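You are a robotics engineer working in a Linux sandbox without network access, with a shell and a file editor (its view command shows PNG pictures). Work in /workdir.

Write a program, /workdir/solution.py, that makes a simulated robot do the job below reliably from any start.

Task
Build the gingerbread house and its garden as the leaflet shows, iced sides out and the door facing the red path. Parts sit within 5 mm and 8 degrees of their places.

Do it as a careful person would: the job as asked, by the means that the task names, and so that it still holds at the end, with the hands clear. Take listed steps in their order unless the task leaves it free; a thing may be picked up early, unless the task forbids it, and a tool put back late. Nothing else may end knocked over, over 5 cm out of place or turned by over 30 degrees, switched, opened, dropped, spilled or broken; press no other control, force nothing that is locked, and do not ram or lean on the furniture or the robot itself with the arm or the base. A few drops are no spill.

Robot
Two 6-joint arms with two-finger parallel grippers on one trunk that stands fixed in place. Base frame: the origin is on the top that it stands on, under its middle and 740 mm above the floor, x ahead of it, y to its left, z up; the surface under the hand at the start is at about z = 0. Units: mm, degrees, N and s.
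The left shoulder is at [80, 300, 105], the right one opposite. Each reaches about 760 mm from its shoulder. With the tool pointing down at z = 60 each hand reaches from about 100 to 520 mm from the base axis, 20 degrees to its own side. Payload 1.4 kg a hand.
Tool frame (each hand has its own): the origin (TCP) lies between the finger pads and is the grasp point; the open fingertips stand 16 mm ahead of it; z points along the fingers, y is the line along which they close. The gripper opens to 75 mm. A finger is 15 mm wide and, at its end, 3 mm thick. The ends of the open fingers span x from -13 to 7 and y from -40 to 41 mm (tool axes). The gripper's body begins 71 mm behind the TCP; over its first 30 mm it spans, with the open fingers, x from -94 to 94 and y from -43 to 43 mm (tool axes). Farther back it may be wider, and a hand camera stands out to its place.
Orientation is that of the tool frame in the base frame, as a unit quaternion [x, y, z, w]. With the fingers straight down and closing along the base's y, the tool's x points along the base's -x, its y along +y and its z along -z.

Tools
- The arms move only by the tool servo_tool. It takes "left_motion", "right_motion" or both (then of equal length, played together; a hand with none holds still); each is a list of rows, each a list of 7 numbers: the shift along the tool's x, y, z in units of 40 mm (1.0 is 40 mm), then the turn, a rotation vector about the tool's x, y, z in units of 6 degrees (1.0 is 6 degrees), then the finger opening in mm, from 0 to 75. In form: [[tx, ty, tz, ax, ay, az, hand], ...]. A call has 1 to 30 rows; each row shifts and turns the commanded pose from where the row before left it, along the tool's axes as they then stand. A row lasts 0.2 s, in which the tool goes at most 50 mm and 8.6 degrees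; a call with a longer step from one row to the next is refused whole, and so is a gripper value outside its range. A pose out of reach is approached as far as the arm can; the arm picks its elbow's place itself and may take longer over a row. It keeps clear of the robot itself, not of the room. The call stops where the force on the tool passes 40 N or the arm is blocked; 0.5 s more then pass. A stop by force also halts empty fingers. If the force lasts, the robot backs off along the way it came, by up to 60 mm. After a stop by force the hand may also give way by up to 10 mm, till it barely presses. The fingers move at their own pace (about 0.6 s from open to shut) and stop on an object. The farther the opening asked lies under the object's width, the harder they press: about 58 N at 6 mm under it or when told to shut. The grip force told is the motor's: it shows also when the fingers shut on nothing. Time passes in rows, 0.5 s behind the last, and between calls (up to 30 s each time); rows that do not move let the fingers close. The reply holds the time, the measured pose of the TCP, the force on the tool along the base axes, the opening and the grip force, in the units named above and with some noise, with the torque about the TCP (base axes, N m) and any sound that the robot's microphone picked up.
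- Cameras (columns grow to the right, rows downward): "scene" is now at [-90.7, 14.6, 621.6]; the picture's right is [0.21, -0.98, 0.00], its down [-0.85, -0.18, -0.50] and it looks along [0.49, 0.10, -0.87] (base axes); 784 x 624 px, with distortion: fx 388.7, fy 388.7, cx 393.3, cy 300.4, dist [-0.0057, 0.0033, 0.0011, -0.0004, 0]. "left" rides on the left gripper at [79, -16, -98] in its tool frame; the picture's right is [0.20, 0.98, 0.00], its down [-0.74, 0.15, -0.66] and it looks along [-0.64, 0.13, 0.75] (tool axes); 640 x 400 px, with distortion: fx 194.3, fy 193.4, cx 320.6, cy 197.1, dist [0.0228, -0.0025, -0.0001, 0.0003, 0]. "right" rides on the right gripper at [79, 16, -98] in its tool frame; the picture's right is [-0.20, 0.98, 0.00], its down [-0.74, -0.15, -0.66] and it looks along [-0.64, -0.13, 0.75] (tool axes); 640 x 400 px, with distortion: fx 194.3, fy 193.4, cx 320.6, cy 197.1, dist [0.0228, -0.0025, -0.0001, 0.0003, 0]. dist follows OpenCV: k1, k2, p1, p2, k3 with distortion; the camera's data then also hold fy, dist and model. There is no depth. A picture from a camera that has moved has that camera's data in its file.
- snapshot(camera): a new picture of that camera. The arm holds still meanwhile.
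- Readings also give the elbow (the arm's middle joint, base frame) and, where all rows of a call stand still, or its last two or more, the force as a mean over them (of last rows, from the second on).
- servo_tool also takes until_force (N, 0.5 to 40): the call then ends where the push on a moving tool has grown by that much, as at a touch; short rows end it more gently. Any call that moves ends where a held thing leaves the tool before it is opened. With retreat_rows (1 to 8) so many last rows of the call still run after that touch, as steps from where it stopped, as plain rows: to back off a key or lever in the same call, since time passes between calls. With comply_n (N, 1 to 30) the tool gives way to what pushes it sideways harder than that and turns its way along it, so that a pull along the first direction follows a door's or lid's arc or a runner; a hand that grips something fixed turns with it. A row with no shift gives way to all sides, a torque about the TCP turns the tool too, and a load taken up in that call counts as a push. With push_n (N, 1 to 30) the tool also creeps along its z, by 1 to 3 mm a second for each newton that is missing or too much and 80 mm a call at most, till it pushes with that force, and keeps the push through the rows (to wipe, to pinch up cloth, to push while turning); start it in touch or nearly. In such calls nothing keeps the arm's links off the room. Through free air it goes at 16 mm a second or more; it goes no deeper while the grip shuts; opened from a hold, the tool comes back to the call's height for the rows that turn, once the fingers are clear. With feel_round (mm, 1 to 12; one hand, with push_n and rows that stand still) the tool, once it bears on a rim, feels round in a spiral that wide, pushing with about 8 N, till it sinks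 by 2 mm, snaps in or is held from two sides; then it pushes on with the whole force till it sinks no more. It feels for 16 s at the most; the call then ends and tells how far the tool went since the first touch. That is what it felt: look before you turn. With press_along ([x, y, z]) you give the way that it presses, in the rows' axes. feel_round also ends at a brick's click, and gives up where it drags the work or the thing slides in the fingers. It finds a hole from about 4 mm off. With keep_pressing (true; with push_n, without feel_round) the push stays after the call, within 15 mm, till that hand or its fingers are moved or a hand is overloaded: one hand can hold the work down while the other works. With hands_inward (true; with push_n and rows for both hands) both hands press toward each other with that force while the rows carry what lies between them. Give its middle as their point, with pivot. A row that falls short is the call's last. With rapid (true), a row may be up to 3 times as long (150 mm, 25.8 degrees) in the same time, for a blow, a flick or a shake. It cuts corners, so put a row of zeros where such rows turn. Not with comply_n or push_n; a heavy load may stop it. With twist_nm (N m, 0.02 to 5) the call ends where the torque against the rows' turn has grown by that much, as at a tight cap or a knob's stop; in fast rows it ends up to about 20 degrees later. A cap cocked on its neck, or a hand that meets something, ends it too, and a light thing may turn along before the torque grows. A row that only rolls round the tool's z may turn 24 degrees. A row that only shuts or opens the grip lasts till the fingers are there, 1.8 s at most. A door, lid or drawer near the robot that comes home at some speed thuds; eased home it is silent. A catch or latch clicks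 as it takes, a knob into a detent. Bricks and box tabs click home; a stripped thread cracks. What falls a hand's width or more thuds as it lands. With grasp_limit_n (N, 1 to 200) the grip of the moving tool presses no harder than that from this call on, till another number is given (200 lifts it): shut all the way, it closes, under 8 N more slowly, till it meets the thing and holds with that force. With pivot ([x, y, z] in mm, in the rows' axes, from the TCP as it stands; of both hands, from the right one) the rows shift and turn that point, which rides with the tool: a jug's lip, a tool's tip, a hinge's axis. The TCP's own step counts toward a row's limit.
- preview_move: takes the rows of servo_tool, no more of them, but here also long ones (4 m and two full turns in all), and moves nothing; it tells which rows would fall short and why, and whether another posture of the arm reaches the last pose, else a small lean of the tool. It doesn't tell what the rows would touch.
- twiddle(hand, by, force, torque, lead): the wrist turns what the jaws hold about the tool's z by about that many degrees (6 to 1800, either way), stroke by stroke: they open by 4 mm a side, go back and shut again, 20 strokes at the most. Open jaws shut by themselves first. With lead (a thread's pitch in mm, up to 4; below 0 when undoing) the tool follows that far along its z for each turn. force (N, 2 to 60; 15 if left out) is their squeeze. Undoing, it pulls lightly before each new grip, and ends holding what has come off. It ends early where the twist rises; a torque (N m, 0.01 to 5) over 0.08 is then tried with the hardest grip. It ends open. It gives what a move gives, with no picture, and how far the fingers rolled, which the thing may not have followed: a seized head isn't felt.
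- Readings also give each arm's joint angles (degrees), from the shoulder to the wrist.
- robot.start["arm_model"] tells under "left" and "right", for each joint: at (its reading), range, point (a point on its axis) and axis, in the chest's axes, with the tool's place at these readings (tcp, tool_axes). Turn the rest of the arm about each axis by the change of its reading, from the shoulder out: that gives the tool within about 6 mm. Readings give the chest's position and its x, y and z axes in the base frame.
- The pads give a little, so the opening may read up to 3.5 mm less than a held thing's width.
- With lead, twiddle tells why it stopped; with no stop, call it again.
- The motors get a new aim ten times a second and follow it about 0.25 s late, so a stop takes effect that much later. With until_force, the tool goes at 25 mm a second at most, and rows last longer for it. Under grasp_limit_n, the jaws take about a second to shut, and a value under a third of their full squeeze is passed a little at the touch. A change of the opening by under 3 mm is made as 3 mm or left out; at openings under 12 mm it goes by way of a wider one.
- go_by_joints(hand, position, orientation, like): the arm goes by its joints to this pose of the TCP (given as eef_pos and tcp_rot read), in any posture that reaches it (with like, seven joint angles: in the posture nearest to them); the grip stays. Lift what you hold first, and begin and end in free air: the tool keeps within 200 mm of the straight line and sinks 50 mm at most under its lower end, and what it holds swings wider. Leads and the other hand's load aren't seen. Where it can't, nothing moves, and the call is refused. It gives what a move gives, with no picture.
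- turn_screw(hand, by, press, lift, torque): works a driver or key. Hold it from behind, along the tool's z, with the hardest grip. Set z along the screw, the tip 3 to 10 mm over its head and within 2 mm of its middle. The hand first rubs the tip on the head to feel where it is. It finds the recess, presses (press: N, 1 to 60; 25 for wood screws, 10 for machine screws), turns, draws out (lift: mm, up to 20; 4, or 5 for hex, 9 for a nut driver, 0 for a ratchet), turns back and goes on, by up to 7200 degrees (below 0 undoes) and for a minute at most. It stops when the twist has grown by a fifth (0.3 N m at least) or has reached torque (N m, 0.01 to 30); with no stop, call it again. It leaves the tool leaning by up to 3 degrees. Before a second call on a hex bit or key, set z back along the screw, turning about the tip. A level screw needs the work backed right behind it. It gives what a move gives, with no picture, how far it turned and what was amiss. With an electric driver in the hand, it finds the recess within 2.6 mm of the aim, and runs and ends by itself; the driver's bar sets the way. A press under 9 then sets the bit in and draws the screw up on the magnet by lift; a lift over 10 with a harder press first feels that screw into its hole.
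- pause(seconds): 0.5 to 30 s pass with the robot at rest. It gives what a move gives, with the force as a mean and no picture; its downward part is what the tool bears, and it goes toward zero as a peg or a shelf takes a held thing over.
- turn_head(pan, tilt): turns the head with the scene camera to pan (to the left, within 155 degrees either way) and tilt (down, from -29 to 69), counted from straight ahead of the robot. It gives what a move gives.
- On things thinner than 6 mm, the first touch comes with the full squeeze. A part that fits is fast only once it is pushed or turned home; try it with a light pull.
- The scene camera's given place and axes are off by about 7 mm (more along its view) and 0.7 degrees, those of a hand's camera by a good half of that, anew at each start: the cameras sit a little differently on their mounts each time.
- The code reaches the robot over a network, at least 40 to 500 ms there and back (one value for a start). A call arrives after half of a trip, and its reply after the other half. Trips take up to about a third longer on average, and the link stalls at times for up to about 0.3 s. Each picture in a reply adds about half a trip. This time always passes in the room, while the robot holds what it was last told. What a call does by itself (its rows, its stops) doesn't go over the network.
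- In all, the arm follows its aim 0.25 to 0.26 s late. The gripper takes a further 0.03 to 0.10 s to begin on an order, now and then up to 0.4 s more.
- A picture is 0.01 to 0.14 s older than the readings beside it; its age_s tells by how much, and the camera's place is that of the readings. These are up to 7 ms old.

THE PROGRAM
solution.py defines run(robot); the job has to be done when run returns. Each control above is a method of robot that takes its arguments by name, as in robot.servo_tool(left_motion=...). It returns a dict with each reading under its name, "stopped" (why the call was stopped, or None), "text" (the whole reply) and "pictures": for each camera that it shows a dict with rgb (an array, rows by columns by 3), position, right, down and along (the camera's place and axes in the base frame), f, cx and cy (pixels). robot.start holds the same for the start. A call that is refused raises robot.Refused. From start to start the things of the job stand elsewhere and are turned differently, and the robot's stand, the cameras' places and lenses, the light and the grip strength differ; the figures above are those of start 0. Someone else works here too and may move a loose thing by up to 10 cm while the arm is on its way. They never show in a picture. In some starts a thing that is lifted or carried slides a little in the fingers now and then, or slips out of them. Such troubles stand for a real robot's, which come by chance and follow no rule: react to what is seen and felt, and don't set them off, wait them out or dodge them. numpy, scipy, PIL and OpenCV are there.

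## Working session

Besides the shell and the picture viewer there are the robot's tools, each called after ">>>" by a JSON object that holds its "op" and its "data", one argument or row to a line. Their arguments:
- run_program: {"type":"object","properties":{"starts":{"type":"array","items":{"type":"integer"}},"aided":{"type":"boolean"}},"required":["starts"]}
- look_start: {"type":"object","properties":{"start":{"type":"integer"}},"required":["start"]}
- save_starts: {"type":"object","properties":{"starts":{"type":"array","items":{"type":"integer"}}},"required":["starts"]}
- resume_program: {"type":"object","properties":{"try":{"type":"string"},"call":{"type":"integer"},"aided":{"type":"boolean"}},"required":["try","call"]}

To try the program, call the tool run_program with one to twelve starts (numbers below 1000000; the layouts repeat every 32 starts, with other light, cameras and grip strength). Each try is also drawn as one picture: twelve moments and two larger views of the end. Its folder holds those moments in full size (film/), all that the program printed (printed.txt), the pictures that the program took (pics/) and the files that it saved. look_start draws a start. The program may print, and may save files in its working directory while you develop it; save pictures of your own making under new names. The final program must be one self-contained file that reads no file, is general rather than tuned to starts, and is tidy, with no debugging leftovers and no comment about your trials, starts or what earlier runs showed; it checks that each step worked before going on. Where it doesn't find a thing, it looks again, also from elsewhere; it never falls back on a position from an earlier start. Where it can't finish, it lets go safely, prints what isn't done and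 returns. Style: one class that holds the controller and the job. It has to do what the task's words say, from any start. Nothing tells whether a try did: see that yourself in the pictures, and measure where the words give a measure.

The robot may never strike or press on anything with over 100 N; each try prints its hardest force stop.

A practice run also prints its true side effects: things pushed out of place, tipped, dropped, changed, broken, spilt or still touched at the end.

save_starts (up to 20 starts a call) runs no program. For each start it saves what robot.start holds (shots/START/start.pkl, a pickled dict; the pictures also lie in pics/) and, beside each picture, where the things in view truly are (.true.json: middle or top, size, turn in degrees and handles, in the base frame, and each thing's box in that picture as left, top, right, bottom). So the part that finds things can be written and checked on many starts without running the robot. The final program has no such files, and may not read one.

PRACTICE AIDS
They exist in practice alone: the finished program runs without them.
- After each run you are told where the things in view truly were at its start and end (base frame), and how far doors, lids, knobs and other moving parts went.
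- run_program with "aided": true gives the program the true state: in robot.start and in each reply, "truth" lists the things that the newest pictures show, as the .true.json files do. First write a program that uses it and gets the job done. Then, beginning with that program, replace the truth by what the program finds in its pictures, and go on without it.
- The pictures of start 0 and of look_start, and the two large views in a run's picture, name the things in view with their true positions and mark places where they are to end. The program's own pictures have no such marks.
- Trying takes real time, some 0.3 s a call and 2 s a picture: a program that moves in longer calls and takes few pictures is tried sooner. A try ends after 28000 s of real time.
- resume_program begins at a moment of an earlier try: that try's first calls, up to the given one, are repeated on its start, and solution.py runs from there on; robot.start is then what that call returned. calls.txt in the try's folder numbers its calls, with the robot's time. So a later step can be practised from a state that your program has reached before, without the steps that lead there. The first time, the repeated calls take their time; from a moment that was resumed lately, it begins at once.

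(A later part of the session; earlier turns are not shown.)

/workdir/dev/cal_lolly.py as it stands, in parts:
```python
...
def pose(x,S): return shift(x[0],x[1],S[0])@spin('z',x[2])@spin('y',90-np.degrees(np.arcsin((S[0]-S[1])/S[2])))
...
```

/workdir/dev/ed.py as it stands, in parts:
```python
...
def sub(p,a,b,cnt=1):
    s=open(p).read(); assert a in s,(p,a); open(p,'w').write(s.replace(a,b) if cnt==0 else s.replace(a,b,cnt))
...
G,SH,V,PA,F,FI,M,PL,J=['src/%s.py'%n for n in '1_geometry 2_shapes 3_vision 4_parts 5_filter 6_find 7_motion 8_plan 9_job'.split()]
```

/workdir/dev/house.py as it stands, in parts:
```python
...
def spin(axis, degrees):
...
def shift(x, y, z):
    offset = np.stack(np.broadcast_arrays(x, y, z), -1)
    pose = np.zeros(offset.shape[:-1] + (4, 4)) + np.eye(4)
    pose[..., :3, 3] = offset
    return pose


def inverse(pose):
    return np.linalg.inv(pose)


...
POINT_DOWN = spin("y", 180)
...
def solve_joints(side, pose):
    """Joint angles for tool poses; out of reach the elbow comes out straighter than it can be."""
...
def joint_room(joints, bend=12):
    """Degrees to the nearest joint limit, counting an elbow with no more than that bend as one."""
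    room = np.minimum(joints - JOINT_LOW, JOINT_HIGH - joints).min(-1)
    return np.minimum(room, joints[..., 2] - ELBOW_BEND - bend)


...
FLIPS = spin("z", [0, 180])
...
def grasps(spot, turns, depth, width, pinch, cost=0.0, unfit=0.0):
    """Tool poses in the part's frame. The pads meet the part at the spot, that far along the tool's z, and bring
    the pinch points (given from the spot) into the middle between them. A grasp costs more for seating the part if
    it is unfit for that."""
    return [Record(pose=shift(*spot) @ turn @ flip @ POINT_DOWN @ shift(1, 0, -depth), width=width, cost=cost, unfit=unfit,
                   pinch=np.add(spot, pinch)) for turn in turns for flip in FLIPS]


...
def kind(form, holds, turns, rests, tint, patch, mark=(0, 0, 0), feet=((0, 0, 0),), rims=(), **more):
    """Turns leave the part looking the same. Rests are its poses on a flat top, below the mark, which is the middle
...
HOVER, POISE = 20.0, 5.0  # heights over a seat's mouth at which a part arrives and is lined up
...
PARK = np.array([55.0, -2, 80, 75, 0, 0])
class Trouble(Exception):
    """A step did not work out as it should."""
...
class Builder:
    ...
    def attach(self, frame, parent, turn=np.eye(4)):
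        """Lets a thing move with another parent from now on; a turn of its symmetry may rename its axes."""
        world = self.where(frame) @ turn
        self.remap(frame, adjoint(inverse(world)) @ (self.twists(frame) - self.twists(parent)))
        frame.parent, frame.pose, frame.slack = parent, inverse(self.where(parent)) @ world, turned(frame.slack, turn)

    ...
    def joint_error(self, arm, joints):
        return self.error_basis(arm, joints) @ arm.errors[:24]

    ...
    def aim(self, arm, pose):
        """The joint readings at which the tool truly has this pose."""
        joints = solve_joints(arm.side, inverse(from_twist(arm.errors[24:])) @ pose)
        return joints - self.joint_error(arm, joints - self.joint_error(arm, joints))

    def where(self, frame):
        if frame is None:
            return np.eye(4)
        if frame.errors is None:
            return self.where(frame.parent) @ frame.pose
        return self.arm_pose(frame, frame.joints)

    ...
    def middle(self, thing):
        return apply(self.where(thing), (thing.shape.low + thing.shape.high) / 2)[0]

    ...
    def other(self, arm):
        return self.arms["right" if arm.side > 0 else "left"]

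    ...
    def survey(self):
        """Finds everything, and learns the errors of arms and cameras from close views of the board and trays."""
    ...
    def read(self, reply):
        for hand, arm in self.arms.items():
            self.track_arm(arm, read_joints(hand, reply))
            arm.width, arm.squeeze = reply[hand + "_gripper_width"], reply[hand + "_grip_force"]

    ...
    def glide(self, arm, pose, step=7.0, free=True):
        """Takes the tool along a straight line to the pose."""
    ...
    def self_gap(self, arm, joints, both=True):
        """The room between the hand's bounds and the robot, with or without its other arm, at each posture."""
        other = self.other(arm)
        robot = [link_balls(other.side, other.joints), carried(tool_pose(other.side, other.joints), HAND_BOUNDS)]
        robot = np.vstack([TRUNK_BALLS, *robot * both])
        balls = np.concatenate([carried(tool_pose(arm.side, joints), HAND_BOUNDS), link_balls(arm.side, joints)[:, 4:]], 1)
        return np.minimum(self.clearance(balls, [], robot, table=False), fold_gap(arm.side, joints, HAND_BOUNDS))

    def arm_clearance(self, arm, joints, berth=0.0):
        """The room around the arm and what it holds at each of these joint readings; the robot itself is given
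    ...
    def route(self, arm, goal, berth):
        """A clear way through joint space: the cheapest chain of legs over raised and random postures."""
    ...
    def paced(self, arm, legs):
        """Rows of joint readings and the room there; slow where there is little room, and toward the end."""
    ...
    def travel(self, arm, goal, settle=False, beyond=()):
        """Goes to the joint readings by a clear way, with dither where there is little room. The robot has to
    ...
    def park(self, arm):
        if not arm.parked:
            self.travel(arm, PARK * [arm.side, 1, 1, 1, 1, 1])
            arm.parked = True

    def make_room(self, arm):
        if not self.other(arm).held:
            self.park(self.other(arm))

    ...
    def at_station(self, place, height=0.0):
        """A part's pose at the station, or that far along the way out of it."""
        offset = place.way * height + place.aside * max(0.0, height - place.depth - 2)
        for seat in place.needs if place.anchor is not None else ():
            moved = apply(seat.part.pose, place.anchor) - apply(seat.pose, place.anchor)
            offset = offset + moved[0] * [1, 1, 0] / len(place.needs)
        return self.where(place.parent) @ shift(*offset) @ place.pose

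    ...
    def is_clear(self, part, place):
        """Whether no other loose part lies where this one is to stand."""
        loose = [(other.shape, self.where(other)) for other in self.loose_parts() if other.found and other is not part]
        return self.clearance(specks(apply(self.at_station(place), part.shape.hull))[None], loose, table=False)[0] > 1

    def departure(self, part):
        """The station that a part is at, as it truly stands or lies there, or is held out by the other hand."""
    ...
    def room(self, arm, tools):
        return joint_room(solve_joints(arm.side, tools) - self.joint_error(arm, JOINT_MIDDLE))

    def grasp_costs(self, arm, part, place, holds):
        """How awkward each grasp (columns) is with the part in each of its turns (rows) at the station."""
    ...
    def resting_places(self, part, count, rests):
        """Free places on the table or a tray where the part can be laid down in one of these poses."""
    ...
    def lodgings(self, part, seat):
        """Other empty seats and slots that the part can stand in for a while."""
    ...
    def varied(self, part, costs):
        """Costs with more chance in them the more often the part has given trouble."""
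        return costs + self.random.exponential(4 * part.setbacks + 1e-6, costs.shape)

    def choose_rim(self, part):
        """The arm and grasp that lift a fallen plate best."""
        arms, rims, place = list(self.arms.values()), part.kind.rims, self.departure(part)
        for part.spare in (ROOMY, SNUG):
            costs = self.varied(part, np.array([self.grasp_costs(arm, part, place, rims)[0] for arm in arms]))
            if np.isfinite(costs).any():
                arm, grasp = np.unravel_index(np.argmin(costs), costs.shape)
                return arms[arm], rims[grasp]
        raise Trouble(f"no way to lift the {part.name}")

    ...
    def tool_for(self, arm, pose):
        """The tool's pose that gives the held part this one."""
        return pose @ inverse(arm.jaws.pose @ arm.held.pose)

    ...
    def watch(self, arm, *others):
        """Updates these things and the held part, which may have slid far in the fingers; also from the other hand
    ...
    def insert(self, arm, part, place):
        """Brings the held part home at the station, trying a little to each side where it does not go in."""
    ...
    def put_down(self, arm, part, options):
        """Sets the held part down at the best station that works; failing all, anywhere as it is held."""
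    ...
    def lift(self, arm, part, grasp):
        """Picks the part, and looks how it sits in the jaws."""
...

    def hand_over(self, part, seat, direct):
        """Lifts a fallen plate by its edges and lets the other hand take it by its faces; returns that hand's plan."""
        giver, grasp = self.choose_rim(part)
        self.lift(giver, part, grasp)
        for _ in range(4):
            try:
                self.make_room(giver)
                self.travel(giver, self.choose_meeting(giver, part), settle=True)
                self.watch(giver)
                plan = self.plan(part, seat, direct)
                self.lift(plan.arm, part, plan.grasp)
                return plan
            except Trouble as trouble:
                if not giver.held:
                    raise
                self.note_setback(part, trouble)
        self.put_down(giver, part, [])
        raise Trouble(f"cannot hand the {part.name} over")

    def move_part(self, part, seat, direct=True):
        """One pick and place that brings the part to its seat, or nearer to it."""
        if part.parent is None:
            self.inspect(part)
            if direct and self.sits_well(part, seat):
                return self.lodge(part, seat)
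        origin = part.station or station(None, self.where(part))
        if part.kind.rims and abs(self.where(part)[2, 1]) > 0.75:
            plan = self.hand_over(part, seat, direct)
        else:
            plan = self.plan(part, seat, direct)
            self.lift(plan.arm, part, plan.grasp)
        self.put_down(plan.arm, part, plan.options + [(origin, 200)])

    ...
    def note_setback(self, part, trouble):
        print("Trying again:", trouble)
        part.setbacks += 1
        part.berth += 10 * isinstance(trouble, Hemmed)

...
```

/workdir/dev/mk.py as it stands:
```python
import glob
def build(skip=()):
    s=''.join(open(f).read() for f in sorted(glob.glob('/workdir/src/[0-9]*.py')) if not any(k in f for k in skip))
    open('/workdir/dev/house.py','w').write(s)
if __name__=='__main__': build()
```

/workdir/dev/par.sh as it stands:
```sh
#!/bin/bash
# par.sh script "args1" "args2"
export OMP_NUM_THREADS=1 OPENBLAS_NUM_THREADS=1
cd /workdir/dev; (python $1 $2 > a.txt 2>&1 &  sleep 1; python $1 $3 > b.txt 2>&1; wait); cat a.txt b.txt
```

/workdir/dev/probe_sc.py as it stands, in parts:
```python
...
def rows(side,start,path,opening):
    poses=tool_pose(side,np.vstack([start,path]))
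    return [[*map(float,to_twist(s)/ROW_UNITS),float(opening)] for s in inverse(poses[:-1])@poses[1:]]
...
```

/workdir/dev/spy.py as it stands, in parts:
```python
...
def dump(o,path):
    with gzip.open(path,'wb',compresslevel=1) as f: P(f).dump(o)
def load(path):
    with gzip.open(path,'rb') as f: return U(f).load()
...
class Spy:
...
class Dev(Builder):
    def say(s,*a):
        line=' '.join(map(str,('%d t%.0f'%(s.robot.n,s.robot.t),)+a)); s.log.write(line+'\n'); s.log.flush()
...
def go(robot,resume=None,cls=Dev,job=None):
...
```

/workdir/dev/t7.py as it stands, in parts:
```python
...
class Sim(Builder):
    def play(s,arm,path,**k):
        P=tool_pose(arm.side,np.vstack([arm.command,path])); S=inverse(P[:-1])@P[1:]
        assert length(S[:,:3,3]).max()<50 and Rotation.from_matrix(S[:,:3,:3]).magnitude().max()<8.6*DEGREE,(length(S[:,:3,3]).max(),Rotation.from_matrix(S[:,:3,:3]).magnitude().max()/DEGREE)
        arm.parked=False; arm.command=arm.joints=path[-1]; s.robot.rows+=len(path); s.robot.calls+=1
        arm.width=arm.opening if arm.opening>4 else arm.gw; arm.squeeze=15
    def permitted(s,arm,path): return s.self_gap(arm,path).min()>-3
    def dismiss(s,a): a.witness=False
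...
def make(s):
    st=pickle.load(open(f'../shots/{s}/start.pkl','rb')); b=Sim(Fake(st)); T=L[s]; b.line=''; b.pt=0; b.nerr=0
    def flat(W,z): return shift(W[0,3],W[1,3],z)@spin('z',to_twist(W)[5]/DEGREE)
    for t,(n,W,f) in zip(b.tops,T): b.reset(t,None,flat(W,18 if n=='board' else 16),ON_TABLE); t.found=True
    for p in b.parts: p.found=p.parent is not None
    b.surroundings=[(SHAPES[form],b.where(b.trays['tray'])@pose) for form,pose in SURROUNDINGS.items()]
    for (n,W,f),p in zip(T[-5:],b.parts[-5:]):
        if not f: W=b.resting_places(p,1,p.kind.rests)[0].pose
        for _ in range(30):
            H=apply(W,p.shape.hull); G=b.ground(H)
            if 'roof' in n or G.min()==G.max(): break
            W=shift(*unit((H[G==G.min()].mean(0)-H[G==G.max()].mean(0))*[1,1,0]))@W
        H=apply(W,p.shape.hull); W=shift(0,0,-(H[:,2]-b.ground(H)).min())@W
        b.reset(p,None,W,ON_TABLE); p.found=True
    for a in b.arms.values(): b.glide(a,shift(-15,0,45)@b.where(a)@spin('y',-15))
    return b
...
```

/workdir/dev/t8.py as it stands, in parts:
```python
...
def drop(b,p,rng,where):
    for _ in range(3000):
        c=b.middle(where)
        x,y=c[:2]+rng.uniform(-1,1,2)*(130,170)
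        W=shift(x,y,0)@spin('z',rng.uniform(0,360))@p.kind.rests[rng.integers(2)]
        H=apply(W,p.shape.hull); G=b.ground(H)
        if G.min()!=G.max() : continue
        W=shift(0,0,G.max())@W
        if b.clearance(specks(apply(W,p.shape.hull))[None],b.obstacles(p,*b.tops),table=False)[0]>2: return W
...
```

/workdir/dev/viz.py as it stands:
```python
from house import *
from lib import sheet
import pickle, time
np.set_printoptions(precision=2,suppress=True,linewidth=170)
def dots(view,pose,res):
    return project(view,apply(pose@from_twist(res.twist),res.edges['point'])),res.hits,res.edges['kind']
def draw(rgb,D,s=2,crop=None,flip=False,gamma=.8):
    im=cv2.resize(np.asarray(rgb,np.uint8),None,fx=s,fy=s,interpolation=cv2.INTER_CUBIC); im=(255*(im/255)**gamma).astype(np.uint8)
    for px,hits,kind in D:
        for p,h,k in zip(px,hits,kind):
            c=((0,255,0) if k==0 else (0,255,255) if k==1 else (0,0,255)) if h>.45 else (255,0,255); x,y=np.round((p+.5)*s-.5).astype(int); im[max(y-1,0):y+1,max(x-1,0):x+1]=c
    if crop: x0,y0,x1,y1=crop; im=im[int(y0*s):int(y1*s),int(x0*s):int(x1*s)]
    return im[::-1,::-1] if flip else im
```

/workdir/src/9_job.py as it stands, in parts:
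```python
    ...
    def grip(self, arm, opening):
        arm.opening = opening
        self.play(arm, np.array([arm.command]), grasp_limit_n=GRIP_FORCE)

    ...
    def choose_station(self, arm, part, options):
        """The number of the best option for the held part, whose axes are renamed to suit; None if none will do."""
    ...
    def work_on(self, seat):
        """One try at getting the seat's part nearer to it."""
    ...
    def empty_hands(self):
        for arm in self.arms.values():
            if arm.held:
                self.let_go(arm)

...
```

```bash
cd /workdir/dev; ls; sed -n 1,60p coll.py; grep -h "would meet" ../logs/*/log.txt | head -3
```

```text
__pycache__
a.txt
a_.py
armba.py
armfit.py
b.txt
ba_board.py
board_views.pkl
bv_4872.pkl
bv_4886.pkl
bv_4892.pkl
bv_4896.pkl
cal2.py
cal_lolly.py
coll.py
e1.py
ed.py
ev.sh
ext.py
fin.py
fitjaw.py
flat.pkl
flat2.pkl
house.py
layouts.pkl
lg.sh
lib.py
lolchk.py
lolchk2.py
lolfit.py
mk.py
mos.py
o2.py
ortho.py
par.sh
probe_d.py
probe_sc.py
pv_4872.pkl
pv_4886.pkl
pv_4892.pkl
pv_4896.pkl
q1.py
q2.py
q3.py
rd.py
resid.pkl
resid.py
roofchk.py
roofpress.py
sc.pkl
sc.py
scale.py
scfit.py
seatstat.py
selfcol.pkl
selfcol.py
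selfcol2.py
sh.py
shp.py
spy.py
starts.pkl
stk.py
stk2.py
t1.py
t2.py
t3.py
t4.py
t5.py
t6.py
t7.py
t8.py
t_rw.py
t_sc.py
t_sc2.py
t_sc3.py
t_sc4.py
tri.py
trk.py
viz.py
why.py
# collect (log, call, part index, camera<-part pose) for close views of all parts
from sh import *
import re
for k in sys.argv[1:]:
    k,_,lim=k.partition(':'); d=logdir(k); seen={}; out=[]
    for l in open(d+'/log.txt'):
        m=re.match(r'\s+(\d+) see (left|right) (.*?) (True|False)',l)
        if m and m[3] not in('jaws','board','tray') and int(m[1])<int(lim or 9999): seen.setdefault(int(m[1]),set()).add(m[3])
    C=calls(d); prev={}
    for n,names in seen.items():
        b=restore('%s/s%04d.gz'%(d,n)); pic=load('%s/p%04d.gz'%(d,n)); b.robot=Record(snapshot=lambda camera:{'pictures':{camera:pic}})
        v=b.take_view(b.arms[C[n][2]['camera']].camera)
        for i,t in enumerate(b.parts):
            if t.found and t.name in names and length(b.middle(t)-b.where(v.camera)[:3,3])<230:
                P0=inverse(b.where(v.camera))@b.where(t)
                if i in prev and mismatch(prev[i],P0)[0]<4: continue
                prev[i]=P0
                r=b.fit(v,t,t.slack)
                if r and len(r.edges)>40: out.append(dict(k=k,n=n,i=i,name=t.name,P0=P0,P=P0@from_twist(r.twist),q=r.quality,ne=len(r.edges),held=t.parent is not None and t.parent.name=='jaws'))
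    pickle.dump(out,open('pv_%s.pkl'%k,'wb')); print(k,len(out))
875 t1998 TROUBLE the left arm would meet the robot
586 t1355 TROUBLE the left arm would meet the robot
1807 t3457 TROUBLE the left arm would meet the robot
```

```bash
cd /workdir/dev; cat probe_sc.py; cat selfcol2.py | head -40
```

```text
from spy import *
import re
def rows(side,start,path,opening):
    poses=tool_pose(side,np.vstack([start,path]))
    return [[*map(float,to_twist(s)/ROW_UNITS),float(opening)] for s in inverse(poses[:-1])@poses[1:]]
def gaps(b,arm,Q,opening):
    hand=hand_balls(arm.side,opening); balls=np.concatenate([carried(tool_pose(arm.side,Q),hand),link_balls(arm.side,Q)[:,4:]],1); o=b.other(arm)
    R=[POLE_BALLS,BASE_BALLS,np.vstack([link_balls(o.side,o.joints),carried(tool_pose(o.side,o.joints),HAND_BOUNDS)])]
    return np.c_[np.transpose([b.clearance(balls,[],r,most=90.,table=False) for r in R]),np.minimum(fold_gap(arm.side,Q,hand),90)]
def probe(robot,N=130):
    b=Builder(robot); rng=np.random.default_rng(int(robot.start['left_eef_pos'][0]*10)); out=[]; t0=time.time()
    def previews(arm,kind,N):
        k=0
        while k<N and time.time()-t0<2400:
            n=400; op=rng.choice([25,45])
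            lo,hi={0:((-60,-200,20),(220,200,260)),1:((20,120,20),(260,480,200)),2:((200,-150,60),(480,200,330)),3:((60,130,20),(260,470,300))}[kind]
            p=rng.uniform(lo,hi,(n,3))*[1,arm.side,1]
            T=shift(*p.T)@spin('z',rng.uniform(-180,180,n))@spin('y',rng.uniform(0,50,n))@spin('z',rng.uniform(-180,180,n))@POINT_DOWN
            Q=solve_joints(arm.side,T); Q=Q[joint_room(Q)>4]
            if not len(Q): continue
            G=gaps(b,arm,Q,op); Q=Q[(G[:,kind]<5)&(G[:,kind]>-25)&(np.delete(G,kind,1).min(1)>(-5 if kind in(1,3) else 30))]
            for q in Q[:6]:
                path=np.linspace(arm.joints,q,200); g=gaps(b,arm,path,op)[:,kind]; i=np.argmax(g<75)
                path=np.vstack([np.linspace(arm.joints,path[i],7)[1:],np.linspace(path[i],q,25)[1:]])
                try: r=robot.preview_move(**{arm.name+'_motion':rows(arm.side,arm.joints,path,op)})
                except robot.Refused as e: print(str(e)[:80]); k+=1; continue
                out.append(dict(side=arm.side,kind=kind,path=path,op=op,text=r['text'],other=b.other(arm).joints.copy())); k+=1
    L,R=b.arms['left'],b.arms['right']
    for a in (L,R): b.glide(a,shift(-15,0,45)@b.where(a)@spin('y',-15))
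    for a in (L,R):
        for kind in (0,1,3): previews(a,kind,N//2 if kind else N)
    for q in ([-35,15,80,70,0,0],[-50,10,85,60,30,40],[-25,25,70,50,-20,-70]):
        b.travel(L,np.array(q,float),settle=True); previews(R,2,N//2)
    pickle.dump(out,open('/workdir/dev/sc.pkl','wb')); print(len(out),time.time()-t0); print(out[0]['text'][:900])
from spy import *
D=pickle.load(open('selfcol.pkl','rb'))
S=np.array([x[0] for x in D]); Q=np.array([x[1] for x in D]); O=np.array([x[2] for x in D]); W=np.array([x[4] for x in D])
M=np.array([1,1,1,1,1,1.])
def comp(side,Q,O):
    A=np.concatenate([carried(tool_pose(side,Q),HAND_BOUNDS),link_balls(side,Q)[:,4:]],1)
    out={}
    def g(B):
        d=length(A[:,:,None,:3]-B[...,None,:,:3])-A[:,:,None,3]-B[...,None,:,3]; d=d.reshape(len(A),-1); i=d.argmin(1); return np.c_[d.min(1),i//B.shape[-2],i%B.shape[-2]]
    return np.stack([g(POLE_BALLS),g(BASE_BALLS),g(np.concatenate([link_balls(-side,O),carried(tool_pose(-side,O),HAND_BOUNDS)],1)),np.c_[fold_gap(side,Q,HAND_BOUNDS),0*Q[:,:2]]],1)
G=np.zeros((len(D),4,3))
for s in (1,-1):
    I=np.flatnonzero(S==s)
    for j in range(0,len(I),3000): i=I[j:j+3000]; G[i]=comp(s,Q[i],O[i])
for c,n in enumerate(('pole','base','other','fold')): print(n,'passed',np.sort(G[W=='',c,0])[[0,1,2,5,10,20,50,100,200]].round())
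for i in np.flatnonzero(W!=''): print(D[i][5],S[i],W[i][-9:],G[i,:,0].round(),G[i,G[i,:,0].argmin(),1:],Q[i].round(),tool_pose(S[i],Q[i])[:3,3].round())
```

```bash
cd /workdir/dev; cat > hgen.py <<'E'
from t7 import *
b=make(0); rng=np.random.default_rng(int(sys.argv[1])); out=[]
for a in b.arms.values(): a.command=a.joints=PARK*[a.side,1,1,1,1,1]
t0=time.time()
while len(out)<250 and time.time()-t0<100:
    p=[p for p in b.parts if p.kind.rims][rng.integers(11)]; g=p.kind.rims[rng.integers(len(p.kind.rims))]
    arm=list(b.arms.values())[rng.integers(2)]; taker=b.other(arm)
    keep=(p.parent,p.pose); arm.held=p; arm.grasp=g; arm.width=g.width; p.parent=arm.jaws; p.pose=inverse(g.pose)
    poses = shift(*rng.uniform((230, -130, 180), (430, 130, 320), (3000, 3)).T)
    poses[:, :3, :3] = Rotation.from_quat(rng.normal(size=(len(poses), 4))).as_matrix()
    takes = poses @ shift(0, 0, 50) @ FLIPS[:, None] @ POINT_DOWN
    good = (poses[:, 2, 2] > 0.5) & (b.room(arm, b.tool_for(arm, poses)) > 14) & (b.room(taker, takes).max(0) > 14)
    for q in solve_joints(arm.side,b.tool_for(arm,poses[good]))[:2]:
        arm.joints=q; c=b.grasp_costs(taker,p,b.departure(p),p.kind.grasps)
        I=np.argwhere(c<20)
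        if len(I):
            t,k=I[rng.integers(len(I))]; tool=b.where(p)@p.kind.turns[t]@p.kind.grasps[k].pose
            out.append(dict(name=p.name,side=arm.side,q=q,tool=tool,gw=g.width,tw=p.kind.grasps[k].width+16))
    arm.joints=arm.command; arm.held=None; p.parent,p.pose=keep
pickle.dump(out,open('hg%s.pkl'%sys.argv[1],'wb')); print(len(out),time.time()-t0)
E
./par.sh hgen.py 1 2
cat > probe_h.py <<'E'
from spy import *
from probe_sc import rows
def probe(robot):
    b=Builder(robot); D=pickle.load(open('/workdir/dev/hg1.pkl','rb'))+pickle.load(open('/workdir/dev/hg2.pkl','rb')); out=[]; t0=time.time()
    for a in b.arms.values():
        b.glide(a,shift(-15,0,45)@b.where(a)@spin('y',-15)); b.play(a,np.linspace(a.command,PARK*[a.side,1,1,1,1,1],20)[1:])
    for d in D:
        g=b.arms['left' if d['side']>0 else 'right']; t=b.other(g)
        steps=solve_joints(t.side,d['tool']@shift(0,0,np.arange(-60,31,6.)))
        steps=steps[joint_room(steps)>1]
        if len(steps)<12: continue
        pre=steps[0]+[25*t.side,0,0,0,0,0]
        tp=np.vstack([np.tile(t.joints,(5,1)),np.linspace(t.joints,pre,5)[1:],np.linspace(pre,steps[0],5)[1:-1],steps])
        gp=np.vstack([np.linspace(g.joints,d['q'],6)[1:],np.tile(d['q'],(len(tp)-5,1))])
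        try: r=robot.preview_move(**{g.name+'_motion':rows(g.side,g.command,gp,min(d['gw'],75)),t.name+'_motion':rows(t.side,t.command,tp,min(d['tw'],75))})
        except robot.Refused as e: print(str(e)[:80]); continue
        out.append(dict(d,gp=gp,tp=tp,text=r['text']))
        if time.time()-t0>420: break
    pickle.dump(out,open('/workdir/dev/hp.pkl','wb')); print(len(out),time.time()-t0); print(out[0]['text'][:700])
E
cat > ../solution.py <<'E'
import sys; sys.path.insert(0,'/workdir/dev')
from probe_h import *
def run(robot): probe(robot)
E
```

```text
251 12.701857805252075
250 12.587460279464722
```

>>> {"op": "run_program", "data": {
  "starts": [0],
  "aided": true
}}

```text
start 0: the program ran to its end; ended at 192 s after 468 calls; force stops 0; side effects: none; picture: runs/026_start0/film.png
truly, at the start (base frame, mm): snow board middle [360.0, 160.0, 9.0], turned -88.0 degrees; front gable middle [387.0, 574.0, 68.0], turned 3.0 degrees; side wall middle [394.0, 448.0, 40.0], turned 3.0 degrees; roof panel middle [220.0, 268.0, 26.0], turned -75.0 degrees; lower tree half middle [457.0, -39.0, 39.0], turned 0.0 degrees; upper tree half middle [457.0, -167.0, 45.0], turned 0.0 degrees; garden fence middle [381.0, -39.0, 27.0], turned 0.0 degrees; back gable middle [391.0, 512.0, 68.0], turned 3.0 degrees; side wall middle [398.0, 384.0, 40.0], turned 3.0 degrees; roof panel middle [261.0, 616.0, 26.0], turned -175.0 degrees; lower tree half middle [457.0, -103.0, 39.0], turned 0.0 degrees; upper tree half middle [457.0, -231.0, 45.0], turned 0.0 degrees; garden fence middle [381.0, -103.0, 27.0], turned 0.0 degrees; gingerbread man middle [381.0, -167.0, 37.0], turned 0.0 degrees; candy stick middle [235.0, -135.0, 26.0], turned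 -90.0 degrees; red lollipop middle [171.0, -137.0, 8.0], turned 142.0 degrees
truly, at the end (base frame, mm): snow board middle [360.0, 160.0, 9.0], turned -88.0 degrees; front gable middle [387.0, 574.0, 68.0], turned 3.0 degrees; side wall middle [394.0, 448.0, 40.0], turned 3.0 degrees; roof panel middle [220.0, 268.0, 26.0], turned -75.0 degrees; lower tree half middle [457.0, -39.0, 39.0], turned 0.0 degrees; upper tree half middle [457.0, -167.0, 45.0], turned 0.0 degrees; garden fence middle [381.0, -39.0, 27.0], turned 0.0 degrees; back gable middle [391.0, 512.0, 68.0], turned 3.0 degrees; side wall middle [398.0, 384.0, 40.0], turned 3.0 degrees; roof panel middle [261.0, 616.0, 26.0], turned -175.0 degrees; lower tree half middle [457.0, -103.0, 39.0], turned 0.0 degrees; upper tree half middle [457.0, -231.0, 45.0], turned 0.0 degrees; garden fence middle [381.0, -103.0, 27.0], turned 0.0 degrees; gingerbread man middle [381.0, -167.0, 37.0], turned 0.0 degrees; candy stick middle [235.0, -135.0, 26.0], turned -90.0 degrees; red lollipop middle [171.0, -137.0, 8.0], turned 142.0 degrees
464 170.76513862609863
every row is in reach
```

```bash
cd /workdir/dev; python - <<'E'
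from spy import *
import re,collections
D=pickle.load(open('hp.pkl','rb'))
print(collections.Counter(re.sub(r'[\d.]+','N',d['text'])[:150] for d in D).most_common(12))
print([d['text'] for d in D if 'meet' in d['text']][:3])
E
```

```text
[('every row is in reach', 448), ('right hand would fall short: row N, N, N, N (row N: the arm would meet the other arm; short by N mm and N degrees; another posture of the arm reaches ', 2), ('left hand would fall short: row N, N, N, N, N, N, N, N, N, N, N, N, N, N, N, N, N, N, N, N (row N: the arm would meet the other arm; short by N mm and', 2), ('left hand would fall short: row N, N, N, N, N, N, N, N, N, N, N, N, N, N, N, N, N (row N: the arm would meet the other arm; short by N mm and N degree', 2), ('left hand would fall short: row N, N, N, N, N, N, N, N, N, N, N, N, N, N, N, N, N, N (row N: the arm would meet the other arm; short by N mm and N deg', 1), ('left hand would fall short: row N, N, N, N, N (row N: the arm would meet the other arm; short by N mm and N degrees; another posture of the arm reache', 1), ('right hand would fall short: row N, N, N, N, N, N, N, N, N, N, N, N, N, N, N, N (row N: the arm would meet the other arm; short by N mm and N degrees;', 1), ('right hand would fall short: row N, N (row N: the arm would meet the other arm; short by N mm and N degrees; another posture of the arm reaches the la', 1), ('right hand would fall short: row N (row N: the arm would meet the other arm; short by N mm and N degrees; another posture of the arm reaches the last ', 1), ('right hand would fall short: row N, N, N, N, N, N, N, N, N, N, N, N, N, N, N, N, N (row N: the arm would meet the other arm; short by N mm and N degre', 1), ('right hand would fall short: row N, N, N, N, N, N, N, N, N, N (row N: the arm would meet the other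 arm; short by N mm and N degrees; another posture o', 1), ('right hand would fall short: row N, N, N, N, N, N, N, N, N, N, N, N, N, N, N, N, N, N (row N: the arm would meet the other arm; short by N mm and N de', 1)]
['right hand would fall short: row 9, 10, 11, 12 (row 9: the arm would meet the other arm; short by 98.0 mm and 39.0 degrees; another posture of the arm reaches the last pose)', 'left hand would fall short: row 9, 10, 11, 12, 13, 14, 15, 16, 17, 18, 19, 20, 21, 22, 23, 24, 25, 26, 27, 28 (row 9: the arm would meet the other arm; short by 61.0 mm and 23.0 degrees; another posture of the arm reaches the last pose)', 'right hand would fall short: row 25, 26, 27, 28 (row 25: the arm would meet the other arm; short by 7.0 mm and 0.0 degrees; another posture of the arm reaches the last pose)']
```

```bash
cd /workdir/dev
python - <<'E'
s=open('t7.py').read()
s=s.replace("return s.self_gap(arm,path).min()>-3","return s.self_gap(arm,path,not s.other(arm).held).min()>-3")
s=s.replace("b.line=''; b.pt=0;","b.line=''; b.info=('?',0,0); b.pt=0;")
open('t7.py','w').write(s)
s=open('t8.py').read()
s=s.replace("        if G.min()!=G.max() : continue\n        W=shift(0,0,G.max())@W","        W=shift(0,0,G.max())@W")
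open('t8.py','w').write(s)
E
time ./par.sh t8.py "$(seq 0 2 21)" "$(seq 1 2 21)" | cut -c1-330
```

```text
0 left wall [365. 629.  19.] icing up OK wall:r20(53>30)~front g wall:l4(20>20)  2s
2 back gable [395. 185.  19.] icing up OK backgab:r7(42>15)  2s
4 left lower tree half [ 302. -302.   21.] icing up OK lowertr:l6(56>20)  1s
6 left upper tree half [411. -90.  21.] icing up OK uppertr:l7(53>15)  1s
8 left fence [ 473. -199.   19.] down OK fence:l6(38>25)  1s
10 gingerbread man [281. -38.  19.] icing up OK man:l11(52>30)  1s
12 right wall [398. 390.  21.] down OK wall:r20(20>40)~front g wall:l4(20>20)  2s
14 front gable [174. -84.  21.] icing up OK frontga:l6(57>35)  1s
16 right lower tree half [ 333. -261.   19.] icing up OK lowertr:l6(42>0)  1s
18 right upper tree half [ 424. -388.   19.] icing up FAIL  !no way to take the upper tree to its place !no way to take the upper tree to its place !no way to take the upper tree to its place !no way to take the upper tree to its place uppertr:?0(0>0)~T !cannot hand the upper tree over !no way to take the upper tree to its place
20 right fence [ 335. -581.   19.] down OK fence:l28(62>25)  1s
1 right wall [413.  30.  21.] icing up OK wall:r10(50>10)  1s
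3 front gable [352. 284.  21.] down OK  !no way to hand the front gable over !no way to hand the front gable over !no way to hand the front gable over !no way to hand the front gable over frontga:?0(14>14)~T !cannot hand the front gable over !no way to take the front gable to its place !no way to take the front gable to its plac
5 right lower tree half [ 433. -532.   19.] icing up FAIL  !no way to take the lower tree to its place !no way to take the lower tree to its place !no way to take the lower tree to its place !no way to take the lower tree to its place lowertr:?0(0>0)~T !cannot hand the lower tree over !no way to take the lower tree to its place 
7 right upper tree half [487. -42.  19.] icing up OK uppertr:l8(68>15)  1s
9 right fence [383. 292.  21.] icing up FAIL  !no way to lift the fence !no way to lift the fence !no way to lift the fence !no way to lift the fence !no way to lift the fence !no way to lift the fence  0s
11 left wall [311. 209.  21.] down OK wall:r19(68>25)~front g wall:l4(20>20)  1s
13 back gable [386. -22.  21.] down OK  !no way to hand the back gable over !no way to hand the back gable over !no way to hand the back gable over !no way to hand the back gable over backgab:?0(14>14)~T !cannot hand the back gable over backgab:r8(64>25)  2s
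15 left lower tree half [ 382. -566.   19.] down OK lowertr:l6(39>20)  1s
17 left upper tree half [281. -87.  19.] icing up OK uppertr:l7(56>15)  1s
19 left fence [ 445. -204.   19.] down OK fence:l36(55>54)~right f fence:l9(6>6)  3s
21 gingerbread man [390. -61.  21.] icing up OK  !no way to take the man to its place man:l10(70>45)  2s
real	0m25.833s
user	0m43.295s
sys	0m0.343s
```

```bash
cd /workdir/dev; cat ed.py; cat > /tmp/e.py <<'E'
import sys; sys.path.insert(0,'/workdir/dev')
from ed import *
s=open(PL).read()
a=s.index("    def choose_rim(self, part):"); 
s=s[:a]+'''    def choose_rim(self, part, tolls):
        """The arm and grasp that lift a fallen plate best, with a toll on each arm."""
        arms, rims, place = list(self.arms.values()), part.kind.rims, self.departure(part)
        for part.spare in (ROOMY, SNUG):
            costs = self.varied(part, np.array([self.grasp_costs(arm, part, place, rims)[0] for arm in arms]))
            if np.isfinite(costs).any():
                arm, grasp = np.unravel_index(np.argmin(costs + tolls[:, None]), costs.shape)
                return arms[arm], rims[grasp]
        raise Trouble(f"no way to lift the {part.name}")

    def choose_meeting(self, arm, part, tolls):
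        """Joint readings at which the other hand can best take the plate from this one, with a toll on each grasp."""
        taker, holds, now, merits = self.other(arm), part.kind.grasps, arm.joints, []
        poses = shift(*self.random.uniform((230, -130, 180), (430, 130, 320), (20000, 3)).T)
        poses[:, :3, :3] = Rotation.from_quat(self.random.normal(size=(len(poses), 4))).as_matrix()
        takes = poses @ shift(0, 0, 50) @ FLIPS[:, None] @ POINT_DOWN
        good = (poses[:, 2, 2] > 0.3) & (self.room(arm, self.tool_for(arm, poses)) > 14) & (self.room(taker, takes).max(0) > 14)
        joints = solve_joints(arm.side, self.tool_for(arm, poses[good])) - self.joint_error(arm, JOINT_MIDDLE)
        joints = joints[self.arm_clearance(arm, joints) > 30][:40] if len(joints) else joints
        for arm.joints in joints:
            merits.append(np.exp(-(self.grasp_costs(taker, part, self.departure(part), holds) + tolls) / 3).sum())
        arm.joints = now
        if not any(merits):
            raise Trouble(f"no way to hand the {part.name} over")
        return joints[np.argmax(merits)]

    def plan(self, part, seat, direct=True):
        """The best next move for the part, with the jaws opened wide unless there is too little room for that."""
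        plans = []
        for part.spare in (ROOMY, SNUG):
            plans.append(self.weigh_moves(part, seat, direct))
            if plans[-1].cost < 24:
                break
        best = min(plans, key=lambda plan: plan.cost + 4 * (plan.spare == SNUG))
        if not np.isfinite(best.cost):
            raise Trouble(f"no way to take the {part.name} to its place")
        part.spare = best.spare
        self.attach(part, part.parent, best.turn)
        return best

    def costs_at(self, part, place):
        """The costs of all grasps of the left arm, and then of the right one."""
        return np.concatenate([self.grasp_costs(arm, part, place, part.kind.grasps) for arm in self.arms.values()], 1)

    def stopovers(self, part, seat, direct, taking=np.inf):
        """The seat and, unless the part is easily taken right there, other stations on its way. With them come what
        each grasp (columns) costs there, and the cost that is still to go from there."""
        places, costs = [seat], [self.costs_at(part, seat).min(0) + (0 if self.is_clear(part, seat) else np.inf)]
        if not direct or (taking + costs[0]).min() > 17:
            places += self.lodgings(part, seat) if part.kind.rims else self.resting_places(part, 50, part.kind.rests)
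            costs += [self.costs_at(part, place).min(0) for place in places[1:]]
        costs, to_go = np.array(costs), np.r_[0, np.full(len(places) - 1, np.inf)]
        for _ in range(3):
            holding = (costs + to_go[:, None]).min(0)
            to_go[1:] = (costs[1:] + holding).min(1) + [place.toll for place in places[1:]]
        return places, costs, to_go if direct else np.r_[np.inf, np.minimum(to_go[1:], 99)]

    def weigh_moves(self, part, seat, direct):
        """The arm, grasp and stations for the next move of the part toward its seat, with as few regrasps as will do."""
        holds, arms, origin = part.kind.grasps, list(self.arms.values()), self.departure(part)
        taking = self.varied(part, self.costs_at(part, origin)) + np.repeat([np.inf if arm.held else 0 for arm in arms], len(holds))
        places, costs, to_go = self.stopovers(part, seat, direct, taking.min(0))
        totals = taking + (costs + to_go[:, None]).min(0)
        turn, choice = np.unravel_index(np.argmin(totals), totals.shape)
        order = np.argsort(np.minimum(costs[:, choice], 1e3) + to_go)[:8]
        return Record(arm=arms[choice // len(holds)], grasp=holds[choice % len(holds)], cost=totals.min(), spare=part.spare,
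                      options=[(places[k], to_go[k]) for k in order], turn=origin.pose @ part.kind.turns[turn])

'''
open(PL,'w').write(s)
s=open(J).read()
a=s.index("    def hand_over("); b=s.index("    def move_part(")
s=s[:a]+'''    def hand_over(self, part, seat, direct):
        """Lifts a fallen plate by its edges and lets the other hand take it by its faces; returns that hand's plan.
        Failing that, lays the plate down where the hands can change roles."""
        part.spare = SNUG
        _, costs, to_go = self.stopovers(part, seat, direct)
        tolls = (costs + to_go[:, None]).min(0).reshape(2, -1)[::-1]
        giver, grasp = self.choose_rim(part, np.minimum(tolls.min(1), 99))
        self.lift(giver, part, grasp)
        for _ in range(2):
            try:
                self.make_room(giver)
                self.travel(giver, self.choose_meeting(giver, part, tolls[int(giver.side < 0)]), settle=True)
                self.watch(giver)
                plan = self.plan(part, seat, direct)
                self.lift(plan.arm, part, plan.grasp)
                return plan
            except Trouble as trouble:
                if not giver.held:
                    raise
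                self.note_setback(part, trouble)
        places = self.resting_places(part, 60, part.kind.rests)
        self.put_down(giver, part, [(place, self.grasp_costs(self.other(giver), part, place, part.kind.rims).min()) for place in places])
        raise Trouble(f"cannot hand the {part.name} over")

'''+s[b:]
open(J,'w').write(s)
E
python /tmp/e.py; time ./par.sh t8.py "18 20 24 26 28 30 32 34 36 38 40 42 46 58" "3 5 9 13 21 23 25 27 29 31 33 35 47 57" | cut -c1-330
```

```text
import os; os.chdir('/workdir')
def sub(p,a,b,cnt=1):
    s=open(p).read(); assert a in s,(p,a); open(p,'w').write(s.replace(a,b) if cnt==0 else s.replace(a,b,cnt))
def between(p,a,b,new):
    s=open(p).read(); i=s.index(a); j=s.index(b,i) if b else len(s); open(p,'w').write(s[:i]+new+s[j:])
G,SH,V,PA,F,FI,M,PL,J=['src/%s.py'%n for n in '1_geometry 2_shapes 3_vision 4_parts 5_filter 6_find 7_motion 8_plan 9_job'.split()]
18 right upper tree half [ 424. -388.   19.] icing up OK  !no way to hand the upper tree over !no way to hand the upper tree over uppertr:?0(0>0)~T !cannot hand the upper tree over uppertr:r23(49>15)  7s
20 right fence [ 335. -581.   19.] down OK fence:l28(42>25)  3s
24 back gable [310. 273.  21.] icing up OK  !no way to hand the back gable over backgab:r14(32>50)  2s
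26 left lower tree half [ 293. -290.   19.] down OK lowertr:l5(34>5)  2s
28 left upper tree half [454. -69.  19.] icing up OK uppertr:l7(55>15)  1s
30 left fence [364.  -9.  21.] down OK fence:r17(72>49)  4s
32 gingerbread man [ 337. -184.   19.] down OK man:l9(66>45)  4s
34 right wall [ 428. -217.   21.] down OK wall:l13(41>25)  2s
36 front gable [302. -48.  21.] down OK  !no way to hand the front gable over !no way to hand the front gable over frontga:?0(14>14)~T !cannot hand the front gable over frontga:r6(51>30)  2s
38 right lower tree half [420. -54.  19.] icing up OK lowertr:l6(55>0)  2s
40 right upper tree half [381. -32.  21.] down OK  !the left arm cannot reach that far uppertr:r7(39>40)  2s
42 right fence [224. 330.  19.] icing up FAIL  !the left arm would meet the robot !no way to lift the fence !no way to lift the fence !no way to lift the fence !no way to lift the fence !no way to lift the fence  2s
46 back gable [389.  80.  21.] icing up OK backgab:r6(50>25)  2s
58 front gable [372. 399.  19.] down OK frontga:r7(37>35)  2s
3 front gable [352. 284.  21.] down OK  !no way to hand the front gable over frontga:r12(42>30)  2s
5 right lower tree half [ 433. -532.   19.] icing up OK  !no way to hand the lower tree over !no way to hand the lower tree over lowertr:?0(0>0)~T !cannot hand the lower tree over lowertr:r7(51>45)  6s
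9 right fence [383. 292.  21.] icing up FAIL  !no way to lift the fence !no way to lift the fence !no way to lift the fence !no way to lift the fence !no way to lift the fence !no way to lift the fence  2s
13 back gable [386. -22.  21.] down OK  !no way to hand the back gable over backgab:r13(68>10)  1s
21 gingerbread man [390. -61.  21.] icing up OK man:l9(37>45)  3s
23 right wall [393.  23.  21.] icing up OK wall:r8(43>30)  2s
25 front gable [184. 339.  19.] down OK frontga:r7(37>30)  2s
27 right lower tree half [284.  35.  21.] icing up OK  !no way to hand the lower tree over !no way to hand the lower tree over lowertr:?0(26>26)~T !cannot hand the lower tree over lowertr:r6(49>15)  6s
29 right upper tree half [ 313. -427.   19.] down OK  !no way to hand the upper tree over !no way to hand the upper tree over uppertr:?0(26>26)~T !cannot hand the upper tree over uppertr:r7(52>15)  5s
31 right fence [ 233. -374.   19.] icing up OK fence:l18(66>54)  3s
33 left wall [262. 471.  19.] icing up OK wall:r19(37>30)~front g wall:l4(15>15)  2s
35 back gable [340. 353.  21.] down OK backgab:r21(68>40)~front g backgab:l6(30>30)  2s
47 front gable [ 373. -285.   21.] down OK frontga:l7(39>40)  2s
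57 back gable [365. 297.  21.] icing up OK backgab:r21(43>30)~front g backgab:l6(30>30)  3s
real	0m44.433s
user	1m15.559s
sys	0m0.386s
```

```bash
cd /workdir/dev; sed -i 's/        for _ in range(2):\n            try:\n                self.make_room(giver)/XX/' ../src/9_job.py; python - <<'E'
from ed import *
sub(J,'''        for _ in range(2):
            try:
                self.make_room(giver)''','''        for _ in range(3):
            try:
                self.make_room(giver)''')
E
python mk.py; cat > drop.py <<'E'
from spy import *
def ticket(tag):
    for k in range(100):
        try: os.mkdir('/tmp/tk_%s_%d'%(tag,k)); return k
        except FileExistsError: pass
class Dropper(Dev):
    armed=None; most=14
    def put_down(s,arm,part,options):
        if s.armed==part.name and arm.grasp in part.kind.grasps if False else s.armed==part.name:
            s.armed=None
            place=options[0][0]; s.choose_station(arm,part,options[:1]); s.make_room(arm)
            rows=s.paced(arm,s.route(arm,s.aim(arm,s.tool_for(arm,s.at_station(place,place.depth+HOVER))),0))[:,:6]
            s.play(arm,rows[:max(1,int(len(rows)*s.rng.uniform(0.25,0.8)))])
            s.say('DROP',part.name,s.middle(part))
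            s.grip(arm,40.)
        return super().put_down(arm,part,options)
    def hand_over(s,*a): s.say('HANDOVER'); return super().hand_over(*a)
    def choose_rim(s,part,t):
        a,g=super().choose_rim(part,t); s.say('rim',a.name,g.width,g.pose[:3,3],'spare',part.spare); return a,g
def job(tag,lists):
    def f(b):
        k=ticket(tag); b.rng=np.random.default_rng(k+int(b.robot.start['left_eef_pos'][0]*10)); b.say('TEST',k,lists[k]); print('TEST',k,lists[k])
        b.survey(); S={x.name:x for x in b.seats}
        for name in lists[k]:
            seat=S[name.lstrip('+')]; seat.tries=9; b.armed=None if name[0]=='+' else seat.form
            while not seat.part and seat.tries>0: b.work_on(seat)
            b.say('DONE',name,bool(seat.part))
        b.empty_hands()
        for a in b.arms.values(): b.park(a)
    return f
E
cat > ../solution.py <<'E'
import sys; sys.path.insert(0,'/workdir/dev')
from drop import *
L=[['left wall','right fence'],['right wall','left lower tree half'],['back gable','gingerbread man'],['front gable','left fence'],
   ['right lower tree half','right upper tree half'],['+left lower tree half','left upper tree half','right wall'],['gingerbread man','back gable'],['left fence','left wall'],
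   ['red lollipop','green gumdrop','front gable'],['purple gumdrop','orange lollipop','right lower tree half']]
def run(robot):
    Spy.limit=620; go(robot,cls=Dropper,job=job('a',L))
E
rm -rf /tmp/tk_*
```

```text
(no output)
```

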